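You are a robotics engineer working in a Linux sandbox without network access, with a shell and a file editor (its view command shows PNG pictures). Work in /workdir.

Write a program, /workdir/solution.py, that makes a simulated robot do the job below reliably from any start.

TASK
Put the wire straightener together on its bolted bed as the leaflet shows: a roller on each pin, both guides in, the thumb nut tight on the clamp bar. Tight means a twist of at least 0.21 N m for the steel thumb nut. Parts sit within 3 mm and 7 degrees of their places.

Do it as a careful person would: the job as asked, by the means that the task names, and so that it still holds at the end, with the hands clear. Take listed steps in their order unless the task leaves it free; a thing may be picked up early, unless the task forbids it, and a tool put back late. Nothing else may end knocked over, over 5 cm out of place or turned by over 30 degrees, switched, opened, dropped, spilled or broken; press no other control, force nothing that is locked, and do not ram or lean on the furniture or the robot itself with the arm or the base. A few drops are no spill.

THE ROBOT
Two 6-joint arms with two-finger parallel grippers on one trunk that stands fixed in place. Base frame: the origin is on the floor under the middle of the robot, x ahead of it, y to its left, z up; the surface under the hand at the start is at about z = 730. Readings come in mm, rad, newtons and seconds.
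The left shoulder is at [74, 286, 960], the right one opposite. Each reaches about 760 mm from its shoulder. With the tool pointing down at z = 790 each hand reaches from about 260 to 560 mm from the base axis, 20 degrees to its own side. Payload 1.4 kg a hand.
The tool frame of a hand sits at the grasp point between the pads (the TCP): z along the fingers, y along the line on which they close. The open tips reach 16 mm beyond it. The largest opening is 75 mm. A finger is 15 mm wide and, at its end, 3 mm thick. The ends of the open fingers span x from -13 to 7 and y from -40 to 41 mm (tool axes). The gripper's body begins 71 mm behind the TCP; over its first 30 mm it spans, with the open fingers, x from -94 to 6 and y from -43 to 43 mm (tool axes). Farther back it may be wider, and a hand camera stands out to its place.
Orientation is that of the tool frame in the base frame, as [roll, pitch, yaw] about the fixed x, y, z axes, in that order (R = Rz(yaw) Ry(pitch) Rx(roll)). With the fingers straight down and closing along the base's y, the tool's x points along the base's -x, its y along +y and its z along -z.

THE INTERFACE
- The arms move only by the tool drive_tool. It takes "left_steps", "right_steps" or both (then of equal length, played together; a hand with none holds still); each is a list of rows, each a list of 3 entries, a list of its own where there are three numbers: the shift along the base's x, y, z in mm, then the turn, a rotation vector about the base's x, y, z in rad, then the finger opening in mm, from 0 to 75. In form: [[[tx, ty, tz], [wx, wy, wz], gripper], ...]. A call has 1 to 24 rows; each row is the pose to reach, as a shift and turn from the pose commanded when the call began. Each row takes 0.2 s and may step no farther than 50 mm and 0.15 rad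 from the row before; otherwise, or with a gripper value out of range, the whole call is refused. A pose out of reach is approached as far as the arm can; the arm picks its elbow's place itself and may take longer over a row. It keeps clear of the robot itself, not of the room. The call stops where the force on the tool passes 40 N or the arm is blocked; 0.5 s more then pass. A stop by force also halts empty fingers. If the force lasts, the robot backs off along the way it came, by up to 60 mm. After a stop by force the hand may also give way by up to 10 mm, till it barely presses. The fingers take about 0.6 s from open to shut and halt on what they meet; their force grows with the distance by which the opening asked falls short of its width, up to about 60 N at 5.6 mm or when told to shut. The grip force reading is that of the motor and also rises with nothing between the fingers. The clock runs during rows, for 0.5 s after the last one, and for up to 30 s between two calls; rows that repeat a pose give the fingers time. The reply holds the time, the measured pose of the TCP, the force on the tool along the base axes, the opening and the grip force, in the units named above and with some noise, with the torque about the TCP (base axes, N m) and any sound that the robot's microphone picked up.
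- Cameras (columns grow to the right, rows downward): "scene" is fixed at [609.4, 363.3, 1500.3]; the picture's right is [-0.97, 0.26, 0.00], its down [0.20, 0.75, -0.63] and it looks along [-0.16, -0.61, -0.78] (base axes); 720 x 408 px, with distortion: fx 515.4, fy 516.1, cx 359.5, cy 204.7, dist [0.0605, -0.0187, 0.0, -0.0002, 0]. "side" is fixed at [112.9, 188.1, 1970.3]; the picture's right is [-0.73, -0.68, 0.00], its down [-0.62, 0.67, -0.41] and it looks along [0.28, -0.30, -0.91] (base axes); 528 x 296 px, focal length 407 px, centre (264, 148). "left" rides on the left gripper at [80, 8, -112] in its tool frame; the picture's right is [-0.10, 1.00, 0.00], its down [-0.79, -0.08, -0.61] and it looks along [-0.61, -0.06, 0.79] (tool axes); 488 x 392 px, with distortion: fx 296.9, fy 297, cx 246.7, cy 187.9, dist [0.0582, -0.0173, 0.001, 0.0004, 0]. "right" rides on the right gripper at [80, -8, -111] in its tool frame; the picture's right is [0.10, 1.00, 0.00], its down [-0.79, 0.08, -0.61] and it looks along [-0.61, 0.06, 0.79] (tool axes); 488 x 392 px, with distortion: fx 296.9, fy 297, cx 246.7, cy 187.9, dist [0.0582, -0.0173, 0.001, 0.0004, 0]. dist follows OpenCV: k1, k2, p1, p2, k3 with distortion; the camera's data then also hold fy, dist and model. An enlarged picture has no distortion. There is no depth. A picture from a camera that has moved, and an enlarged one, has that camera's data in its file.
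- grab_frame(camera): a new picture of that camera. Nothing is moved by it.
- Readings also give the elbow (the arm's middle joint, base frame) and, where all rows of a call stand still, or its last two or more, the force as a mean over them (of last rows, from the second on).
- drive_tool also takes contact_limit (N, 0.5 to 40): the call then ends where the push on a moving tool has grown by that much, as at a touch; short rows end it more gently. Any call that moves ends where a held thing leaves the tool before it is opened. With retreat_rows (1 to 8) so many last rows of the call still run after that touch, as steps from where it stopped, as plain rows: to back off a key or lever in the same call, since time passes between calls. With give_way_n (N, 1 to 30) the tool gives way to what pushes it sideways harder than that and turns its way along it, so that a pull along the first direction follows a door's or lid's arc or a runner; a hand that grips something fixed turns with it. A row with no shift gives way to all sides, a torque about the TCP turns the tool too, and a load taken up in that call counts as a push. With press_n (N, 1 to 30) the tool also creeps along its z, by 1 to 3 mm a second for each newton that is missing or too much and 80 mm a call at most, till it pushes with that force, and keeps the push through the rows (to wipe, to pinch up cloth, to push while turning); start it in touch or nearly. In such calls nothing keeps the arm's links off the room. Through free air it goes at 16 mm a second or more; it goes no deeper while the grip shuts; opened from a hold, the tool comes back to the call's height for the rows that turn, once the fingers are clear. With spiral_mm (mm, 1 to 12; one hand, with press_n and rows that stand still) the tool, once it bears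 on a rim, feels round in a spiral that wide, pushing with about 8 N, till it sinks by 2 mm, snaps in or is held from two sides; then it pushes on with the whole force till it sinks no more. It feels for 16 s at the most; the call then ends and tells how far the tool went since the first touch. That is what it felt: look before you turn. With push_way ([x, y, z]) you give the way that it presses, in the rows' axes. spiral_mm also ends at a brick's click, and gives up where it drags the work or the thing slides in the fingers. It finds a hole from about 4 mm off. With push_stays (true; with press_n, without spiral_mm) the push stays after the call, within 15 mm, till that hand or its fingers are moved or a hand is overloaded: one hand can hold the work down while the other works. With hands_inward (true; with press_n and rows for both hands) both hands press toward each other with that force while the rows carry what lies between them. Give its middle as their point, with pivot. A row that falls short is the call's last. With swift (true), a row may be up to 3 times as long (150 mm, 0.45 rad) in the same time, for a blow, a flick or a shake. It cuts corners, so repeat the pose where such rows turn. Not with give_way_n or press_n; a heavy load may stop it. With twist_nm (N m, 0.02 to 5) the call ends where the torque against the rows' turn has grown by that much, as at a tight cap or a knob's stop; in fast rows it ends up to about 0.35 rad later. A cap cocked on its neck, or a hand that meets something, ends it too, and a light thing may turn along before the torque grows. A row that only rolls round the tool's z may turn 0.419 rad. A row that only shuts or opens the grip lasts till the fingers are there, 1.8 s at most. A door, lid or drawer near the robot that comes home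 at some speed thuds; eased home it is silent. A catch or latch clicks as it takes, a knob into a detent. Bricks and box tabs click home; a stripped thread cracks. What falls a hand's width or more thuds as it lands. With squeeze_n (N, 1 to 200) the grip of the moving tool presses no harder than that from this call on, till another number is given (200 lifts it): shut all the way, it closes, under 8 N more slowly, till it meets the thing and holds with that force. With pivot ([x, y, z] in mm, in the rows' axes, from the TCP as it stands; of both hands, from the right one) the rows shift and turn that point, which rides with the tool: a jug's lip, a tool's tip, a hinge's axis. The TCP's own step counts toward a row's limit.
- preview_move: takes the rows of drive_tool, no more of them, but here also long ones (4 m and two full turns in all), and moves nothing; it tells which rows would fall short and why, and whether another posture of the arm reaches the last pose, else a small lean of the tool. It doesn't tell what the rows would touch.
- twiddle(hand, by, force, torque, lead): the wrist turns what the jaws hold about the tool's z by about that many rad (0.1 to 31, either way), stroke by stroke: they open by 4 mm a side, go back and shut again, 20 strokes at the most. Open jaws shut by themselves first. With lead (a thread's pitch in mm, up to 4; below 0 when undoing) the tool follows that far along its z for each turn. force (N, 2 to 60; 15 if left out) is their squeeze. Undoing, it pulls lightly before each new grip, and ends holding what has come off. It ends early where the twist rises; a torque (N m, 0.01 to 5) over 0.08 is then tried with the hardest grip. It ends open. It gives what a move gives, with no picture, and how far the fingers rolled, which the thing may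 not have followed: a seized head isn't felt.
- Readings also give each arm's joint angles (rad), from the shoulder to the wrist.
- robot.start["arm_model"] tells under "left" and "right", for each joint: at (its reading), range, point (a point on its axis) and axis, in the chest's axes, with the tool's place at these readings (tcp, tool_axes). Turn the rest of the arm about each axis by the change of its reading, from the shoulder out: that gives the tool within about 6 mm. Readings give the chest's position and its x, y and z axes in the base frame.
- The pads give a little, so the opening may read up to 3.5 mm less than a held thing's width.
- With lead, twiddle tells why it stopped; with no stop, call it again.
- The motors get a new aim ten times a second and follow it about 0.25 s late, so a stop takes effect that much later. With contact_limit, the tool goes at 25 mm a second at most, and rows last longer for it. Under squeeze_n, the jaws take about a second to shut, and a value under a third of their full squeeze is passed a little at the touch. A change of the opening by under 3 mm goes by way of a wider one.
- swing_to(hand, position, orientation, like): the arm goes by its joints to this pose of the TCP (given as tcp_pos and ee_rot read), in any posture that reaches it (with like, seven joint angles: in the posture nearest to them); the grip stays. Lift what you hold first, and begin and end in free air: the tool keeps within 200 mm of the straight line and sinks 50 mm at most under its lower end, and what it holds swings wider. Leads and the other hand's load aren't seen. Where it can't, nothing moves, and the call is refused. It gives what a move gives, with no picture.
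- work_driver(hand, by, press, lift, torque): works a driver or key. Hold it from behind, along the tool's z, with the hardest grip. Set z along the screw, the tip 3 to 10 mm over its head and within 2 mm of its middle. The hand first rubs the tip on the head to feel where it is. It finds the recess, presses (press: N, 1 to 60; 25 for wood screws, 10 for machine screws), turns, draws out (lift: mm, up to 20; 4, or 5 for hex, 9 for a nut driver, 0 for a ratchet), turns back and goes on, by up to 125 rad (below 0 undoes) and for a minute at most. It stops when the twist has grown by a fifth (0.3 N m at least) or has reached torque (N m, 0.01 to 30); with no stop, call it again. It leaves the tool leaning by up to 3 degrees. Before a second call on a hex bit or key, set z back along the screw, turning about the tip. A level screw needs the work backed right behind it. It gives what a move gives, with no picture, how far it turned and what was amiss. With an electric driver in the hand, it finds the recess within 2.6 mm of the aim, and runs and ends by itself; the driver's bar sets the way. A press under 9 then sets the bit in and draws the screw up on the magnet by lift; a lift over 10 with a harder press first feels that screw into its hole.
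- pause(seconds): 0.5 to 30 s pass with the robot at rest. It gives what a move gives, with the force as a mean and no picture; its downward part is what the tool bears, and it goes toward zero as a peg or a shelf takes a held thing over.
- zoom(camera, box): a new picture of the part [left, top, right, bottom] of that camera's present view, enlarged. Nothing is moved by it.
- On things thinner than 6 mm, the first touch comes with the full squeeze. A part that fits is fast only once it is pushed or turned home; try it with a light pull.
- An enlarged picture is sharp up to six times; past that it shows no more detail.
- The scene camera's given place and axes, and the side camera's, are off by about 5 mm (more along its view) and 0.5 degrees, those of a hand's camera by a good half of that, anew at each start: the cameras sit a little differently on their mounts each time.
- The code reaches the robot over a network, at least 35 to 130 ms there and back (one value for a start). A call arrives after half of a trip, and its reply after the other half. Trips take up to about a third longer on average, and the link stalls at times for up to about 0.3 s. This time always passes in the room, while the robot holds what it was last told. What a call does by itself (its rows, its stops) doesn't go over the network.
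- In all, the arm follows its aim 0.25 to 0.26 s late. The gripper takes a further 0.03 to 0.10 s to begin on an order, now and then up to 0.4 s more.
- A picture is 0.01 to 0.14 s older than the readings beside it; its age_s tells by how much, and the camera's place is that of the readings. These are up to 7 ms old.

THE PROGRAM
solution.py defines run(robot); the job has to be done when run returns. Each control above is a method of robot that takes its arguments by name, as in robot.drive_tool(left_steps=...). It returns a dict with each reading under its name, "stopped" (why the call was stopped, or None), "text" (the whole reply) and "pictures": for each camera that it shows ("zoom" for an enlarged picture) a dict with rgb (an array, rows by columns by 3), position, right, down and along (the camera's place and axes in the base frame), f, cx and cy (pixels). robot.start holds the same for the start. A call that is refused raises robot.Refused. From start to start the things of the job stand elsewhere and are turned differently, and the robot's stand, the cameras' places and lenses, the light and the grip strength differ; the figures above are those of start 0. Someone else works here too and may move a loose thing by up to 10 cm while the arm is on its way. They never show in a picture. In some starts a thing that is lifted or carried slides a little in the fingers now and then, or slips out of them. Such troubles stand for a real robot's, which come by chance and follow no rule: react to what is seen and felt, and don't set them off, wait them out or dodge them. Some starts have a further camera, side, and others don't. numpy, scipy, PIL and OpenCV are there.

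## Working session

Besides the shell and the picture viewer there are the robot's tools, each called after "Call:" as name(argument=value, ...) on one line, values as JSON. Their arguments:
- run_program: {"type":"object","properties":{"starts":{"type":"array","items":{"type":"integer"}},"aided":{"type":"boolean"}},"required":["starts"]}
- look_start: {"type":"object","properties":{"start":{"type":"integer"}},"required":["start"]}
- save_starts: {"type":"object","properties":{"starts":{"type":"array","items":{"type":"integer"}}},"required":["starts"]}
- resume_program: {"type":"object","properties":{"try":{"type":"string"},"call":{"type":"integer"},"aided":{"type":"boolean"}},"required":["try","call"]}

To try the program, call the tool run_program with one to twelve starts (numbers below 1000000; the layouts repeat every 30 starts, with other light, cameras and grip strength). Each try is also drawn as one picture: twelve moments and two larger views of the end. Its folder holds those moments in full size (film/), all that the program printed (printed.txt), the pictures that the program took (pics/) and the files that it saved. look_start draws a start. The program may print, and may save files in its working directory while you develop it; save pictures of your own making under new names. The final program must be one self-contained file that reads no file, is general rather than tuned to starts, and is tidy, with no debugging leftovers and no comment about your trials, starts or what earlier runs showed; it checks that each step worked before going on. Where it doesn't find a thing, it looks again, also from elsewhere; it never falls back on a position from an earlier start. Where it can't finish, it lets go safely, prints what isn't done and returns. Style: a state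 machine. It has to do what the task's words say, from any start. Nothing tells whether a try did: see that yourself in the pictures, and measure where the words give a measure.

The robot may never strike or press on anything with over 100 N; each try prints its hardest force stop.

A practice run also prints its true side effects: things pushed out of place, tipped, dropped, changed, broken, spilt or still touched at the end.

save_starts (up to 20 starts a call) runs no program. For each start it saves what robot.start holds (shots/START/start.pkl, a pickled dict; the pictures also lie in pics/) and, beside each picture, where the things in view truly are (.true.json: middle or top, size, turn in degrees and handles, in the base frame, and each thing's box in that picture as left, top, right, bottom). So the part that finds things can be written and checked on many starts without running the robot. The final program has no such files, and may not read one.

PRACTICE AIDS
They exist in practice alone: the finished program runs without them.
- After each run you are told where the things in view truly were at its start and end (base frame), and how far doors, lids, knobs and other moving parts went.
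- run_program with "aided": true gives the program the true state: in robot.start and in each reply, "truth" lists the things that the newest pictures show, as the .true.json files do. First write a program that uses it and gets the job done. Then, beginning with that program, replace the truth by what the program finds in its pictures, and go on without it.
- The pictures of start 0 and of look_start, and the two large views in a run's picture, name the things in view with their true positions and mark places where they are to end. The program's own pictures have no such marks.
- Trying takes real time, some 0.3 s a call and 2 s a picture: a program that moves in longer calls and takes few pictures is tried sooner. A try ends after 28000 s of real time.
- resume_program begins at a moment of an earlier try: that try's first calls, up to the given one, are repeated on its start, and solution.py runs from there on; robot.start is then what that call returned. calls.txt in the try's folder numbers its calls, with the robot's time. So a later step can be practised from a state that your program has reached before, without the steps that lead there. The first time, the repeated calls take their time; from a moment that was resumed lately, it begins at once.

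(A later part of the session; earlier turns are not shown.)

```bash
cd /workdir; echo == 41; n=$(grep -n SETBACK runs/032_start41/log.txt | head -1 | cut -d: -f1); sed -n "2p;$((n-16)),$((n+50))p" runs/032_start41/log.txt | grep -v "CHOOSE cpu" | cut -c1-250
```

```text
== 41
   2    0.0   ROOM -315.0 -432.0 (185.0 -17.0 0.0 yaw -12 lean 0.0)
  78  134.1 CHECK cpu 26
  79  134.1   camera pic 80 wide False sup 0.75 shown 0.70 [-1.0 -0.4 -1.2 | 0.1 0.2 -0.1] sd [0.5 0.4 0.5 | 0.1 0.2 0.1]
  80  134.1   SEAT block pic 81 sup 0.65 shown 0.68 [-0.8 -0.2 0.5 | 0.4 -0.3 0.2] ev 50 True truth [ 2.9  0.7 18. ] yaw -90 tilt 0
  80  134.1   PLAN clamp bar right cost 10.7 width 22 pick (-145.9 -383.6 19.7 yaw -102 lean 25.0) place (-135.3 -42.4 19.7 yaw -105 lean 25.0) STOPOVER
  80  134.1 APPROACH cpu 28
  82  143.2   travel l (-310.6 494.0 265.0 yaw -120 lean 0.0) miss [-1.5 -2.2 0.2 | -0.1 0.2 -0.0] F [1.6 1.4 2. ] gap 75.1
  83  148.5   travel r (-142.7 -368.4 86.4 yaw -102 lean 25.0) miss [1.0 1.6 -1.9 | 0.5 -0.1 0.0] F [ 1.  -0.2  0.4] gap 29.4
  84  148.5   locate clamp bar pic 85 score 0.79 [-1.9 -1.7 1.3 | 0.0 0.0 0.5] (-151.6 -403.2 7.2 yaw 169 lean 0.0)
  84  148.5    truth [-148.  -399.8    6. ] yaw -12 tilt 0
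  84  148.5 GRASP cpu 28
  85  150.8   glide r (-148.0 -385.3 35.5 yaw -101 lean 25.0) miss [-0.5 -0.5 0.5 | 0.1 0.2 -0.2] F [-1.7  0.4  1.9] gap 29.4
  86  150.8   locate clamp bar pic 87 score 0.77 [0.5 0.3 0.9 | -0.0 -0.0 -0.1] (-151.0 -402.9 8.1 yaw 168 lean 0.0)
  87  152.2   glide r (-147.4 -385.1 32.4 yaw -102 lean 24.6) miss [0.5 -0.4 0.7 | -0.2 -0.3 -0.2] F [0.2 0.2 0.9] gap 29.4
  88  153.8   glide r (-147.4 -385.1 21.9 yaw -102 lean 24.5) miss [1.5 -6.5 7.5 | -2.6 0.3 0.8] F [ 1.6 -0.8 12.1] gap 29.1
  89  155.2   glide r (-147.4 -385.1 21.9 yaw -102 lean 24.5) miss [1.2 -6.4 7.2 | -2.6 0.2 0.9] F [ 2.3 -2.1 15.9] gap 29.1
  89  155.2   SETBACK Setback in GRASP: the hand does not get down to the clamp bar truth [-148.  -399.8    6. ] yaw -12 tilt 0
  89  155.2 RECOVER cpu 28
  90  156.2   fingers 29.702192703363792 -> 29.1 0.2 N, hand moved [-0.1 -0.1 -0.0 | -0.1 0.1 -0.1]
  91  157.2   glide r (-146.4 -391.2 38.8 yaw -101 lean 27.2) miss [1.0 2.1 -3.3 | 0.9 -0.3 -0.1] F [ 0.8  0.4 -1. ] gap 29.4
  92  159.1   glide r (-146.4 -391.2 86.3 yaw -101 lean 27.2) miss [-0.4 2.2 -2.1 | 0.9 0.3 -0.1] F [ 1.1  0.  -2.4] gap 29.4
  92  159.1 SURVEY cpu 28
  93  163.7   travel r (-208.3 -278.9 265.0 yaw -180 lean 0.0) miss [-0.0 0.2 -0.2 | -0.0 0.0 -0.3] F [ 0.4  0.7 -1.4] gap 74.4
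  94  167.5   travel l (-210.1 321.1 265.0 yaw -180 lean 0.0) miss [3.0 -1.8 0.3 | -0.3 -0.6 0.2] F [ 0.2 -0.2  0.1] gap 75.1
 102  167.5   leads bar -150,-402,6 0.78; gui -171,-315,18 0.68; gui~ -10,-52,30 0.59; gui -16,-79,29 0.38; missing clamp bar guide
 102  167.5   things rac -68,-201,13 0.75; ree -31,314,9 0.71; ree -131,314,9 0.69; pin -140,-226,33 0.74; pin -104,-213,33 0.70; pin -32,-189,33 0.69; pin 4,-177,33 0.69; pin -68,-201,33 0.69; rol -140,21,6 0.77; rol 26,-305,6 0.75; rol 79,-206,6 0.
 102  167.5 CONFIRM cpu 56
 103  199.9   travel l (-310.6 494.0 265.0 yaw -120 lean 0.0) miss [-2.7 -0.1 0.7 | -0.4 0.4 -0.2] F [-0.3 -1.3 -0.8] gap 75.1
 104  203.9   travel r (-191.5 -328.3 127.7 yaw 120 lean 23.0) miss [0.4 1.3 -0.9 | 0.3 -0.2 0.2] F [1.5 1.5 0.4] gap 74.4
 106  206.1   TEXT right hand out of reach, approached as far as the arm can: row 7 (row 7: the arm would meet the robot's body; short by 10.0 mm and 0.087 rad)
 106  206.1   SETBACK Setback in CONFIRM: the right arm falls short truth [-148.  -399.8    6. ] yaw -12 tilt 0
 106  206.1   CONFIRMED
 106  206.1 RECOVER cpu 56
 107  207.1   fingers 75.0 -> 74.4 0.0 N, hand moved [-0.1 -0.2 -0.1 | -0.1 0.1 0.0]
 108  207.9   TEXT right hand out of reach, approached as far as the arm can: row 1 (row 1: the arm would meet the robot's body; short by 5.0 mm and 0.0 rad)
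 108  207.9   SETBACK Setback in RECOVER: the right arm falls short
 108  207.9 RECOVER cpu 56
 109  209.0   fingers 75.0 -> 74.4 0.0 N, hand moved [0.3 -0.1 0.4 | -0.0 -0.1 0.0]
 110  209.8   TEXT right hand out of reach, approached as far as the arm can: row 1 (row 1: the arm would meet the robot's body; short by 6.0 mm and 0.0 rad)
 110  209.8   SETBACK Setback in RECOVER: the right arm falls short
 110  209.8 RECOVER cpu 56
 111  210.8   fingers 75.0 -> 74.4 0.0 N, hand moved [0.1 -0.0 0.1 | 0.0 0.0 -0.0]
 112  211.6   TEXT right hand out of reach, approached as far as the arm can: row 1 (row 1: the arm would meet the robot's body; short by 6.0 mm and 0.0 rad)
 112  211.6   SETBACK Setback in RECOVER: the right arm falls short
 112  211.6 RECOVER cpu 56
 113  212.7   fingers 75.0 -> 74.4 0.0 N, hand moved [0.0 -0.0 0.0 | 0.0 0.0 0.0]
 114  213.5   TEXT right hand out of reach, approached as far as the arm can: row 1 (row 1: the arm would meet the robot's body; short by 6.0 mm and 0.0 rad)
 114  213.5   SETBACK Setback in RECOVER: the right arm falls short
 114  213.5 RECOVER cpu 56
 115  214.5   fingers 75.0 -> 74.4 0.0 N, hand moved [0.0 0.0 -0.0 | 0.0 0.0 0.0]
 116  215.3   TEXT right hand out of reach, approached as far as the arm can: row 1 (row 1: the arm would meet the robot's body; short by 6.0 mm and 0.0 rad)
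 116  215.3   SETBACK Setback in RECOVER: the right arm falls short
 116  215.3 RECOVER cpu 56
 117  216.4   fingers 75.0 -> 74.4 0.0 N, hand moved [0.1 -0.0 0.1 | 0.0 0.0 -0.0]
 118  217.2   TEXT right hand out of reach, approached as far as the arm can: row 1 (row 1: the arm would meet the robot's body; short by 6.0 mm and 0.0 rad)
 118  217.2   SETBACK Setback in RECOVER: the right arm falls short
 118  217.2 RECOVER cpu 56
 118  217.2 FINISH cpu 56
 119  218.2   fingers 75.0 -> 74.4 0.1 N, hand moved [0.0 0.0 0.0 | -0.0 0.0 -0.0]
 120  219.0   TEXT right hand out of reach, approached as far as the arm can: row 1 (row 1: the arm would meet the robot's body; short by 6.0 mm and 0.0 rad)
 120  219.0 END cpu 56
```

```bash
cd /workdir; echo == 32; n=$(grep -n SETBACK runs/032_start32/log.txt | head -1 | cut -d: -f1); sed -n "2p;$((n-14)),$((n+130))p" runs/032_start32/log.txt | grep -v "CHOOSE cpu\|glide\|SEARCH cpu\|travel" | cut -c1-190 | head -80
```

```text
== 32
   2    0.0   ROOM -450.0 -429.0 (171.0 -17.0 0.0 yaw -14 lean 0.0)
  34   50.1 APPROACH cpu 26
  37   77.8   locate slide block pic 38 score 0.73 [-2.3 1.4 1.8 | 0.1 0.0 0.5] (-197.1 11.9 9.8 yaw -77 lean 0.0)
  37   77.8    truth [-195.1   11.7    8. ] yaw -78 tilt 0
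  37   77.8 GRASP cpu 26
  39   80.1   locate slide block pic 40 score 0.75 [0.4 0.1 0.3 | -0.0 0.1 -0.2] (-196.7 12.0 10.1 yaw -77 lean 0.1)
  43   85.2   fingers 0 -> 43.8 57.7 N, hand moved [0.8 0.5 -0.0 | 0.0 -0.2 0.1]
  44   86.9 CARRY cpu 26
  45   89.2   STOPPED stopped in row 9 (right hand): the held thing left the tool; the commanded pose is now the measured one
  45   89.2   SETBACK Setback in CARRY: stopped in row 9 (right hand): the held thing left the tool; the commanded pose is now the measured one truth [-181.1   14.7   22. ] yaw -78 tilt 90
  45   89.2 RECOVER cpu 26
  46   90.6   fingers 6.0 -> 6.1 0.0 N, hand moved [1.7 1.2 0.5 | 0.3 -0.3 0.0]
  48   92.8 SURVEY cpu 26
  57   98.0   leads blo -193,25,8 0.32; missing slide block
  57   98.0   things rac -56,-166,13 0.72; ree -129,315,10 0.75; ree -28,314,10 0.73; pin -132,-167,33 0.71; pin -18,-166,33 0.70; pin -56,-166,33 0.70; pin -94,-167,33 0.64; pin 20,-166,33 
  57   98.0 CONFIRM cpu 30
  63  116.7   BOTH block z 8 axis z 1.00 x 0 -> 0.22 (-174.1 21.4 8.2 yaw -79 lean 0.0)
  63  116.7   CONFIRMED
  65  120.0   leads missing slide block
  67  123.5   leads missing slide block
  71  135.6   leads missing slide block
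  74  146.2   leads missing slide block
  77  156.3   leads missing slide block
  80  165.8   leads missing slide block
  82  169.7   leads missing slide block
  85  179.0   leads missing slide block
  87  183.3   leads missing slide block
  87  183.3   SETBACK Setback in SEARCH: no slide block is to be seen
  87  183.3   leads missing slide block
  87  183.3 RECOVER cpu 44
  88  185.9   fingers 75.0 -> 74.9 0.1 N, hand moved [-0.5 -0.1 -0.1 | -0.0 0.0 -0.0]
  90  188.0 SURVEY cpu 44
  99  190.4   leads missing
  99  190.4   things rac -56,-167,13 0.72; ree -129,315,10 0.75; ree -28,314,10 0.73; pin -132,-167,33 0.71; pin -18,-166,33 0.70; pin -56,-166,33 0.70; pin -94,-167,33 0.64; pin 20,-166,33 
  99  190.4   PLAN slide block left cost 8.9 width 44 pick (-314.0 224.5 27.1 yaw 157 lean 20.0) place (2.8 13.5 45.0 yaw -90 lean 20.0) seat
  99  190.4 APPROACH cpu 45
 102  199.2   locate slide block pic 103 score 0.14 [17.8 5.5 3.7 | -0.0 -0.0 11.3] (-308.6 235.2 11.7 yaw 169 lean 0.0)
 102  199.2   SETBACK Setback in APPROACH: the slide block is not where it was truth [-181.1   14.7   22. ] yaw -78 tilt 90
 102  199.2    truth [-181.1   14.7   22. ] yaw -78 tilt 90
 102  199.2 RECOVER cpu 46
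 103  200.4   fingers 52.004636743065845 -> 51.8 0.1 N, hand moved [-0.5 0.1 -0.1 | 0.0 0.0 0.1]
 105  202.6 SURVEY cpu 46
 115  209.4   leads blo -301,130,8 0.33; blo -192,26,8 0.32; missing slide block
 115  209.4   things rac -56,-167,12 0.72; ree -129,315,10 0.75; ree -28,314,10 0.73; pin -132,-167,33 0.71; pin -18,-166,33 0.70; pin -56,-166,33 0.70; pin -94,-167,33 0.64; pin 20,-166,33 
 115  209.4 CONFIRM cpu 50
 121  229.9   BOTH block z 8 axis z 1.00 x 0 -> 0.03 (-293.4 129.6 7.9 yaw -32 lean 0.0)
 121  229.9   CONFIRMED
 121  229.9 CONFIRM cpu 51
 125  239.3   BOTH block z 8 axis z 1.00 x 0 -> 0.24 (-173.1 20.2 7.8 yaw -79 lean 0.1)
 125  239.3   CONFIRMED
 127  243.1   leads missing slide block
 129  246.8   leads missing slide block
 131  251.4   leads missing slide block
 133  256.3   leads missing slide block
 136  265.2   leads missing slide block
 140  276.1   leads missing slide block
 144  288.0   leads missing slide block
```

```bash
cd /workdir; echo == 49; grep -n "ROOM\|things\|leads\|SETBACK\|CONFIRMED .\|PLAN" runs/032_start49/log.txt | cut -c1-330 | head -60
```

```text
== 49
2:   2    0.0   ROOM -450.0 -432.0 (206.0 -24.0 0.0 yaw -12 lean 0.0)
30:  32   51.8   leads gui -265,14,18 0.45; nut 53,106,7 0.36; gui -189,104,18 0.33; missing slide block clamp bar thumb nut roller guide pin
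31:  32   51.8   things rac -155,-207,13 0.49; ree -29,314,9 0.74; ree -129,313,10 0.62; rol -3,-300,6 0.75; rol 115,-147,6 0.75; rol 88,-295,8 0.74; gui -47,141,18 0.71;
73:  51  133.8   leads missing slide block clamp bar thumb nut roller guide pin
78:  55  145.9   leads missing slide block clamp bar thumb nut roller guide pin
83:  59  157.1   leads missing slide block clamp bar thumb nut roller guide pin
88:  63  167.8   leads blo -178,151,7 0.81; missing slide block clamp bar thumb nut roller guide pin
94:  67  175.4   CONFIRMED blo -178,151,7 0.75;truth [-178.5  151.4    8. ] yaw 104 tilt 0
96:  67  175.4   PLAN slide block left cost 8.9 width 44 pick (-172.9 130.5 25.9 yaw 103 lean 20.0) place (2.8 21.4 45.2 yaw -90 lean 19.9) seat
150: 115  251.1   leads missing clamp bar thumb nut roller guide pin
155: 118  259.6   leads missing clamp bar thumb nut roller guide pin
160: 121  267.5   leads missing clamp bar thumb nut roller guide pin
165: 124  275.1   leads bar -176,33,5 0.78; missing clamp bar thumb nut roller guide pin
172: 128  284.9   CONFIRMED bar -172,29,6 0.82;truth [-173.    29.4    6. ] yaw -50 tilt 0
174: 128  284.9   PLAN clamp bar left cost 2.9 width 22 pick (-169.4 31.0 20.5 yaw 40 lean 30.0) place (34.5 0.0 48.7 yaw -180 lean 30.0) seat
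213: 161  337.4   leads nut~ -88,-157,15 0.54; missing thumb nut roller guide pin
226: 165  346.0   SETBACK Setback in SEARCH: no thumb nut is to be seen
227: 165  346.0   leads missing thumb nut roller guide pin
234: 175  355.4   leads pin~ 1,56,21 0.71; pin~ -87,123,5 0.51; gui~ 37,31,31 0.52; gui~ 42,19,33 0.48; pin~ 40,123,15 0.39; nut~ -113,6,15 0.37; nut~ -194,91,15 0.44; rol~ -118,-68,16 0.34; gui~ -279,49,8 0.48; rol~ -256,-30,16 0.44; pin~ -189,297,5 0.51; rol~ -275,16,16 0.37; rol~ -72,-209,16 0.31; pin~ -138,278,5 0.38; pin~ -
235: 175  355.4   things ree -29,314,9 0.74; ree -129,313,10 0.62; rol -3,-300,6 0.75; rol 115,-147,6 0.75; rol 88,-295,8 0.74; gui -47,141,18 0.71; rac -155,-201,13 0.50;
247: 181  400.3   CONFIRMED pin~ 0,50,24 0.56;truth [ -32.1 -178.    33. ] yaw -97 tilt 0
420: 266  664.6   leads missing thumb nut roller guide pin
425: 270  676.6   leads missing thumb nut roller guide pin
430: 274  688.0   leads nut~ 153,294,15 0.56; missing thumb nut roller guide pin
445: 281  709.6   leads nut -24,-270,18 0.64; nut -286,-246,7 0.63; missing thumb nut roller guide pin
466: 291  732.9   CONFIRMED nut -289,-246,7 0.63;truth [-283.8 -244.1    7. ] yaw 109 tilt 0
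468: 291  732.9   PLAN thumb nut right cost 10.9 width 29 pick (-282.6 -248.2 20.2 yaw 160 lean 30.0) place (-140.2 -53.0 21.1 yaw -88 lean 30.0) STOPOVER
490: 308  766.6   PLAN thumb nut right cost 0.2 width 29 pick (-141.1 -61.3 22.4 yaw -130 lean 20.0) place (36.5 -0.9 72.4 yaw -150 lean 20.0) seat
592: 436 1062.3   PLAN thumb nut right cost 0.0 width 30 pick (36.5 -0.9 60.4 yaw -148 lean 20.0) place (36.5 -0.9 60.4 yaw -148 lean 20.0) seat
594: 436 1062.3   SETBACK Setback in CHOOSE: no pin can be brought to its place truth [36.1  1.3 45. ] yaw -110 tilt 0
601: 446 1072.0   leads pin~ 1,56,21 0.71; pin~ -56,-225,5 0.68; gui~ 39,23,28 0.53; pin -64,-193,21 0.52; gui -282,54,18 0.50; rol~ 21,23,48 0.32; rol~ -120,-70,16 0.34; pin~ -189,295,5 0.50; rol~ -260,-21,16 0.39; rol~ -197,94,16 0.34; gui~ -218,281,8 0.46; pin -295,111,21 0.41; pin -297,135,21 0.41; pin~ -257,-353,5 0.47; mis
602: 446 1072.0   things ree -29,314,9 0.74; ree -129,313,10 0.62; rol -3,-300,6 0.75; rol 115,-147,6 0.75; rol 88,-295,8 0.74; gui -47,141,18 0.71; rac -153,-202,13 0.50;
618: 452 1116.0   CONFIRMED pin~ 0,53,22 0.54;truth [ -32.1 -178.    33. ] yaw -97 tilt 0
728: 511 1303.8   SETBACK Setback in CONFIRM: the left arm falls short
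737: 523 1316.3   leads gui~ -103,-74,8 0.50; gui~ 38,30,31 0.53; pin~ -120,136,5 0.47; pin~ 40,123,15 0.40; rol~ -255,-24,16 0.46; gui~ -261,13,8 0.44; rol~ -276,50,16 0.45; pin~ -203,93,5 0.39; pin~ -188,301,5 0.46; pin~ -252,-340,5 0.48; pin~ -113,-356,5 0.41; missing roller guide pin
738: 523 1316.3   things ree -29,314,9 0.74; ree -129,313,10 0.62; rol -3,-300,6 0.75; rol 115,-147,6 0.75; rol 88,-295,8 0.74; gui -47,141,18 0.71; pin~ 0,53,22 0.54; rac -152,-195,13 0.50;
840: 576 1491.7   SETBACK Setback in CHOOSE: no pin can be brought to its place
847: 586 1500.5   leads pin~ 1,56,21 0.72; gui~ 37,30,31 0.52; gui~ 63,91,22 0.47; gui~ 43,116,15 0.43; pin~ -117,126,5 0.47; rol~ -115,-72,16 0.34; pin~ -189,84,5 0.38; rol~ -253,-34,16 0.40; pin~ -140,280,5 0.37; pin~ -251,-353,5 0.45; pin~ -112,-370,5 0.39; pin~ -180,-403,5 0.36; missing roller guide pin
848: 586 1500.5   things ree -29,314,9 0.74; ree -129,313,10 0.62; rol -3,-300,6 0.75; rol 115,-147,6 0.75; rol 88,-295,8 0.74; gui -47,141,18 0.71; rac -150,-207,13 0.50;
860: 592 1545.2   CONFIRMED pin~ -2,51,22 0.56;truth [ -32.1 -178.    33. ] yaw -97 tilt 0
```

```bash
cd /workdir; ls; wc -l src/p*.py; ls runs | tail -8
```

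```text
build.sh
dev
old
pics
runs
shots
solution.py
src
start0
   203 src/p1_geometry.py
   180 src/p2_things.py
   228 src/p3_vision.py
   329 src/p4_finding.py
   276 src/p5_arm.py
   350 src/p6_planning.py
   902 src/p7_job.py
  2468 total
031_start19
031_start8
032_start30
032_start32
032_start34
032_start41
032_start42
032_start49
```

```bash
cd /workdir; cat src/p1*.py src/p2*.py
```

```text
"""Puts the wire straightener together on its bolted bed.

All places are kept in the bed's frame: origin under the middle of the plate, x toward the
stud, y to the left, z up from the table; lengths are in mm and angles in rad. The scene camera
finds the bed and the parts. Each arm is calibrated against the bed with its own camera, which
then guides every grasp and every fit. A state machine works through the leaflet's steps.
"""
import collections
import copy
import enum
import itertools
from dataclasses import dataclass, field

import cv2
import numpy as np
from scipy.ndimage import maximum_filter
from scipy.optimize import least_squares
from scipy.spatial import ConvexHull
from scipy.spatial.transform import Rotation

DEG = np.pi / 180
X, Y, Z = np.eye(3)
inv, norm = np.linalg.inv, np.linalg.norm


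# ---------------------------------------------------------------------------- rigid motions

def pose_of(rotation=None, position=(0, 0, 0)):
    pose = np.eye(4)
    if rotation is not None:
        pose[:3, :3] = rotation
    pose[:3, 3] = position
    return pose


def shift(*position):
    return pose_of(None, np.hstack(position))


def about(axis, angles):
    """Turns about a unit axis through the origin, one 4 x 4 matrix for each angle."""
    angles = np.asarray(angles, float)[..., None, None]
    cross = np.zeros((4, 4))
    cross[:3, :3] = np.cross(np.eye(3), axis)
    return np.eye(4) + np.sin(angles) * cross + (1 - np.cos(angles)) * (cross @ cross)


def apply(pose, points):
    return np.asarray(points, float) @ pose[:3, :3].T + pose[:3, 3]


def motion(twist, pivot=(0, 0, 0)):
    """The motion that shifts the pivot by twist[:3] and turns about it by twist[3:]."""
    rotation = Rotation.from_rotvec(twist[3:]).as_matrix()
    return pose_of(rotation, pivot - rotation @ pivot + twist[:3])


def twist_of(move, pivot=(0, 0, 0)):
    return np.r_[apply(move, pivot) - pivot, Rotation.from_matrix(move[:3, :3]).as_rotvec()]


def between(start, end):
    """Shift and rotation vector that take one pose to another."""
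    return twist_of(end @ inv(start), start[:3, 3])


def yaw_of(pose):
    return np.arctan2(pose[1, 0], pose[0, 0])


def wrap(angle, period=2 * np.pi):
    return (angle + period / 2) % period - period / 2


def ramp(values, low, high):
    return np.clip((values - low) / (high - low), 0, 1)


def spread(xy, z, tilt, yaw):
    """How far a pose may be off, as six standard deviations (angles given in degrees)."""
    return np.array([xy, xy, z, tilt * DEG, tilt * DEG, yaw * DEG])


# ---------------------------------------------------------------------------- shapes

class Solid:
    """A convex body, by its corners and its face planes."""
    berth = 3                           # how wide a berth the hands would rather give it

    def __init__(self, corners, planes=None):
        self.corners = np.asarray(corners, float)
        if planes is None:
            planes = np.unique(ConvexHull(self.corners).equations.round(5), axis=0)
        self.planes = planes

    def moved(self, pose):
        return Solid(apply(pose, self.corners), self.planes @ inv(pose))

    def distance(self, points):
        return (points @ self.planes[:, :3].T + self.planes[:, 3]).max(-1)

    def skin(self, step):
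        """Points about one step apart all over the surface."""
        found = []
        for triangle in self.corners[ConvexHull(self.corners).simplices]:
            n = int(np.ceil(norm(triangle - triangle[[1, 2, 0]], axis=1).max() / step * 2))
            shares = [(i, j, n - i - j) for i in range(n + 1) for j in range(n + 1 - i)]
            found.append(np.array(shares) / n @ triangle)
        kept = list(self.corners)
        for point in np.vstack(found):
            if norm(np.array(kept) - point, axis=1).min() > step * 0.85:
                kept.append(point)
        return np.array(kept)


def cuboid(xs, ys, zs):
    return Solid(list(itertools.product(xs, ys, zs)))


def polygon(radius, sides, x=0, y=0):
    angles = (np.arange(sides) + 0.5) * 2 * np.pi / sides
    return np.c_[x + radius * np.cos(angles), y + radius * np.sin(angles)]


def prism(outline, zs):
    return Solid([(x, y, z) for x, y in outline for z in zs])


def hidden(eye, points, solids, slack=0.12):
    """Which of the points lie behind or inside one of the solids, seen from the eye."""
    if not solids or not len(points):
        return np.zeros(len(points), bool)
    planes = np.vstack([solid.planes for solid in solids])
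    starts = np.cumsum([0] + [len(solid.planes) for solid in solids[:-1]])
    here = points @ planes[:, :3].T + planes[:, 3] + slack
    change = planes[:, :3] @ eye + planes[:, 3] + slack - here
    crossing = -here / np.where(abs(change) < 1e-9, 1e-9, change)
    enter = np.maximum.reduceat(np.where(change <= -1e-9, crossing, 0), starts, axis=1)
    leave = np.minimum.reduceat(np.where(change > -1e-9, crossing, 1), starts, axis=1)
    return (leave > np.maximum(enter, 0)).any(1)


class Shape:
    """The edges and the solids of a rigid thing, in its own frame."""

    def __init__(self, step):
        self.step = step
        self.samples = np.empty((0, 6))     # point and tangent
        self.rounds = []                    # cylinders, whose outline depends on the eye
        self.solids = []

    def sampled(self, start, end):
        start, way = np.array(start, float), np.subtract(end, start)
        n = max(2, round(norm(way) / self.step))
        shares = (np.arange(n)[:, None] + 0.5) / n
        return np.c_[start + shares * way, np.tile(way / norm(way), (n, 1))]

    def line(self, *corners):
        for start, end in zip(corners, corners[1:]):
            self.samples = np.vstack([self.samples, self.sampled(start, end)])

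    def loop(self, outline, z):
        self.line(*[(x, y, z) for x, y in [*outline, outline[0]]])

    def ring(self, x, y, z, radius, pose=np.eye(4), density=1.5):
        ways = polygon(1, round(density * 2 * np.pi * radius / self.step))
        points = np.c_[(x, y) + radius * ways, np.full(len(ways), z)]
        tangents = np.c_[-ways[:, 1], ways[:, 0], np.zeros(len(ways))]
        rows = np.c_[apply(pose, points), tangents @ pose[:3, :3].T]
        self.samples = np.vstack([self.samples, rows])

    def prism(self, outline, low, high):
        self.loop(outline, low)
        self.loop(outline, high)
        for x, y in outline:
            self.line((x, y, low), (x, y, high))
        self.solids.append(prism(outline, (low, high)))

    def box(self, xs, ys, zs):
        self.prism([(xs[0], ys[0]), (xs[1], ys[0]), (xs[1], ys[1]), (xs[0], ys[1])], *zs)

    def cylinder(self, x, y, low, high, radius, chamfer=0.0):
        self.rounds.append((x, y, low + chamfer, high - chamfer, radius))
        levels = [(low, radius - chamfer), (low + chamfer, radius),
                  (high - chamfer, radius), (high, radius - chamfer)]
        for z, r in sorted(set(levels)):
            self.ring(x, y, z, r, density=1)
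        self.solids.append(Solid([(*p, z) for z, r in levels for p in polygon(r, 24, x, y)]))

    def edges(self, eye):
        """The edge samples that the thing itself does not hide from the eye."""
        rows = [self.samples]
        for x, y, low, high, radius in self.rounds:
            toward = np.arctan2(eye[1] - y, eye[0] - x)
            half = np.arccos(radius / max(radius, np.hypot(eye[0] - x, eye[1] - y)))
            for angle in (toward - half, toward + half):
                foot = (x + radius * np.cos(angle), y + radius * np.sin(angle))
                rows.append(self.sampled((*foot, low), (*foot, high)))
        rows = np.vstack(rows)
        return rows[~hidden(eye, rows[:, :3], self.solids)]

    def placed(self, pose):
        return [solid.moved(pose) for solid in self.solids]


# ---------------------------------------------------------------------------- the things

TABLE_HEIGHT = 730
STAND_FRONT, STAND_TOP = 165, 860       # of the plate that the arms stand on, in the base frame
PLATE_TOP, END_GUIDE_TOP, RAIL_TOP, STUD_TOP, PIN_TOP = 10, 17.55, 26, 52, 52
RAIL_HOLES = [(-36.5, y) for y in (0, -52, 52)]
BLOCK_HOLES = [(x, -10) for x in (-26, 26)]
SOCKETS = [(-21.5, y) for y in (-99, 99)]
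STUD = (38, 0)
GUIDE_HOLE = 5                          # how far above its middle the wire passes through a guide
RACK_HOLES = [(0, y) for y in (-76, -38, 0, 38, 76)]
LEAFLET = np.array([(0, -213, 0), (0, 213, 0), (150, 213, 261), (150, -213, 261)])   # on its easel


def bed_shape():
    bed, foot = Shape(2), PLATE_TOP + 0.2
    corners = np.array([(-1, -1), (1, -1), (1, 1), (-1, 1)])
    bed.loop(corners * (64.5, 114.6), 9.45)
    bed.loop(corners * (64.9, 114.8), 0.9)
    bed.solids.append(prism(corners * (64.5, 114.6), (0.9, 9.45)))
    bed.box((-56, -20), (-78, 78), (foot, RAIL_TOP))
    bed.box((25.7, 63.7), (-15.2, 15.2), (foot, 25.4))
    for x, y in RAIL_HOLES:
        bed.ring(x, y, RAIL_TOP, 5.1, density=2)
    for side in (-1, 1):
        bed.box((55.2, 63.7), (11.7 * side, 15.3 * side), (25.4, 32.6))
        bed.box((-17.8, 24.7), (45.75 * side, 51.2 * side), (foot, END_GUIDE_TOP))
        for x in (-52, 49.9):
            bed.prism(polygon(7, 6)[:, ::-1] + (x, 100 * side), foot, 13.6)
    for x, y in SOCKETS:
        bed.prism((x, y) + corners * (11.1, 8.1), foot, 25.7)
        bed.loop((x, y) + corners * (8.33, 5.32), 25.7)
    bed.cylinder(*STUD, 22, STUD_TOP, 3.82, 0.8)
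    return bed


def slab_shape(size, holes, radius, step):
    slab = Shape(step)
    half = np.array(size) / 2
    slab.box(*np.c_[-half, half])
    for (x, y), z in itertools.product(holes, (-half[2], half[2])):
        slab.ring(x, y, z, radius, density=2)
    return slab


def guide_shape():
    guide = slab_shape((9.7, 15.7, 35.7), [], 0, 0.8)
    for x in (-4.85, 4.85):
        guide.ring(0, 0, 0, 2.2, shift(x, 0, GUIDE_HOLE) @ about(Y, np.pi / 2))
    return guide


def nut_shape():
    nut = Shape(1)
    nut.cylinder(0, 0, -2.5, 7.5, 14.65)
    nut.cylinder(0, 0, -7.5, -2.5, 7.7)
    for z in (-7.5, 7.5):
        nut.ring(0, 0, z, 4.25)
    return nut


def roller_shape():
    roller = Shape(1)
    roller.cylinder(0, 0, -7, 7, 16, 0.85)
    roller.rounds = [(0, 0, -6.15, -2.15, 16), (0, 0, 2.15, 6.15, 16)]      # parted by the groove
    for side in (-1, 1):
        roller.ring(0, 0, 2.15 * side, 16, density=1)
        roller.ring(0, 0, 7 * side, 5.25)
    return roller


def pin_shape():
    pin = Shape(0.7)
    pin.cylinder(0, 0, -21, 21, 4.95, 1.2)
    return pin


def rack_shape():
    rack = Shape(3)
    rack.box((-24, 24), (-100, 100), (-13, -1))
    rack.box((-18, 18), (-98, 98), (-1, 13))
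    return rack


def reel_shape():
    reel = Shape(2)
    reel.cylinder(0, 0, -10, 10, 25)
    return reel


@dataclass(eq=False)
class Kind:
    """A kind of thing. Its frame lies in its middle, with z up when it stands."""
    name: str
    count: int
    shape: Shape
    size: tuple
    colour: str
    turns: int = 1              # how many turns about z leave it the same; 0 for a round thing
    bite: float = 0             # how far below its top the fingertips grip it
    falls: tuple = ()           # the turns that take it from standing to its other ways to rest

    @property
    def rests(self):
        """The poses in which it can rest on the table at the origin, the standing one first."""
        return [shift(0, 0, abs(turn[2, :3]) @ self.size / 2) @ turn for turn in (np.eye(4), *self.falls)]

    @property
    def corners(self):
        return np.vstack([solid.corners for solid in self.shape.solids])


ON_SIDE, ON_HEAD = about(X, 90 * DEG), about(X, 180 * DEG)
ON_FACE = ON_SIDE @ about(Z, 90 * DEG)
BED = bed_shape()
BLOCK = Kind("slide block", 1, slab_shape((90, 44, 16), BLOCK_HOLES, 5.3, 1.5),
             (90, 44, 16), "yellow", 1, 5.5)
BAR = Kind("clamp bar", 1, slab_shape((21.7, 49.7, 11.7), [(0, 0)], 4.6, 1),
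           (22, 50, 12), "red", 2, 8.5, (ON_FACE,))
NUT = Kind("thumb nut", 1, nut_shape(), (30, 30, 15), "grey", 0, 10, (ON_SIDE, ON_HEAD))
PIN = Kind("pin", 5, pin_shape(), (10, 10, 42), "grey", 0, 14, (ON_SIDE,))
ROLLER = Kind("roller", 5, roller_shape(), (32, 32, 14), "black", 0, 10.5, (ON_SIDE,))
GUIDE = Kind("guide", 2, guide_shape(), (10, 16, 36), "yellow", 2, 14, (ON_SIDE, ON_FACE))
RACK = Kind("pin rack", 1, rack_shape(), (48, 200, 26), "yellow", 2)
REEL = Kind("reel", 2, reel_shape(), (50, 50, 20), "bright", 0)
PARTS = [BLOCK, BAR, NUT, ROLLER, GUIDE, PIN]


@dataclass(eq=False)
class Thing:
    kind: Kind
    pose: np.ndarray
    score: float = 1.0
    seen_from: np.ndarray = None
    top_unknown: bool = False   # a fallen guide's ends look alike but for its hole

    @property
    def at(self):
        return self.pose[:3, 3]

    @property
    def corners(self):
        return apply(self.pose, self.kind.corners)

    def solids(self):
        return self.kind.shape.placed(self.pose)


# The hand, in its tool frame. A finger is given by levels along z: its back edge (x), and how
# far its inner and its outer face lie from the plane in which the two fingers meet.
FINGER_FRONT = 6.9
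FINGER_LEVELS = [(17.2, -4.4, 0, 1.63), (-12.45, -27.6, 0.24, 7.1), (-30, -44.8, 1.85, 14.4),
                 (-50, -92, 3, 24.5), (-71, -94, 3, 24.5)]
FINGER = [Solid([(x, y, z) for z, back, *ys in pair for x in (FINGER_FRONT, back) for y in ys])
          for pair in zip(FINGER_LEVELS, FINGER_LEVELS[1:])]
HAND_BODY = [cuboid((-94, 12), (-50, 50), (-90, -68)),
             prism(polygon(32, 8, -44, 0), (-200, -90))]
CAMERA_BODY = [cuboid((-14, 86), (-13, 13), (-128, -114)),
               cuboid((-12, 12), (-20, 20), (-22, 2)).moved(shift(80, 0, -112) @ about(Y, -0.66))]


def hand_solids(opening):
    fingers = [Solid(solid.corners * (1, side, 1) + (0, side * opening / 2, 0))
               for solid in FINGER for side in (-1, 1)]
    return fingers + HAND_BODY


def finger_outline(opening):
    """The edges of the fingers that stand out against what lies beyond them."""
    outline = Shape(1)
    for side in (-1, 1):
        half = side * opening / 2
        front = [(FINGER_FRONT, half + side * outer, z) for z, _, _, outer in FINGER_LEVELS[:3]]
        back = [(x, half + side * inner, z) for z, x, inner, _ in FINGER_LEVELS[:3]]
        outline.line(*front)
        outline.line(*back)
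        outline.line(front[0], back[0])
    return outline
```

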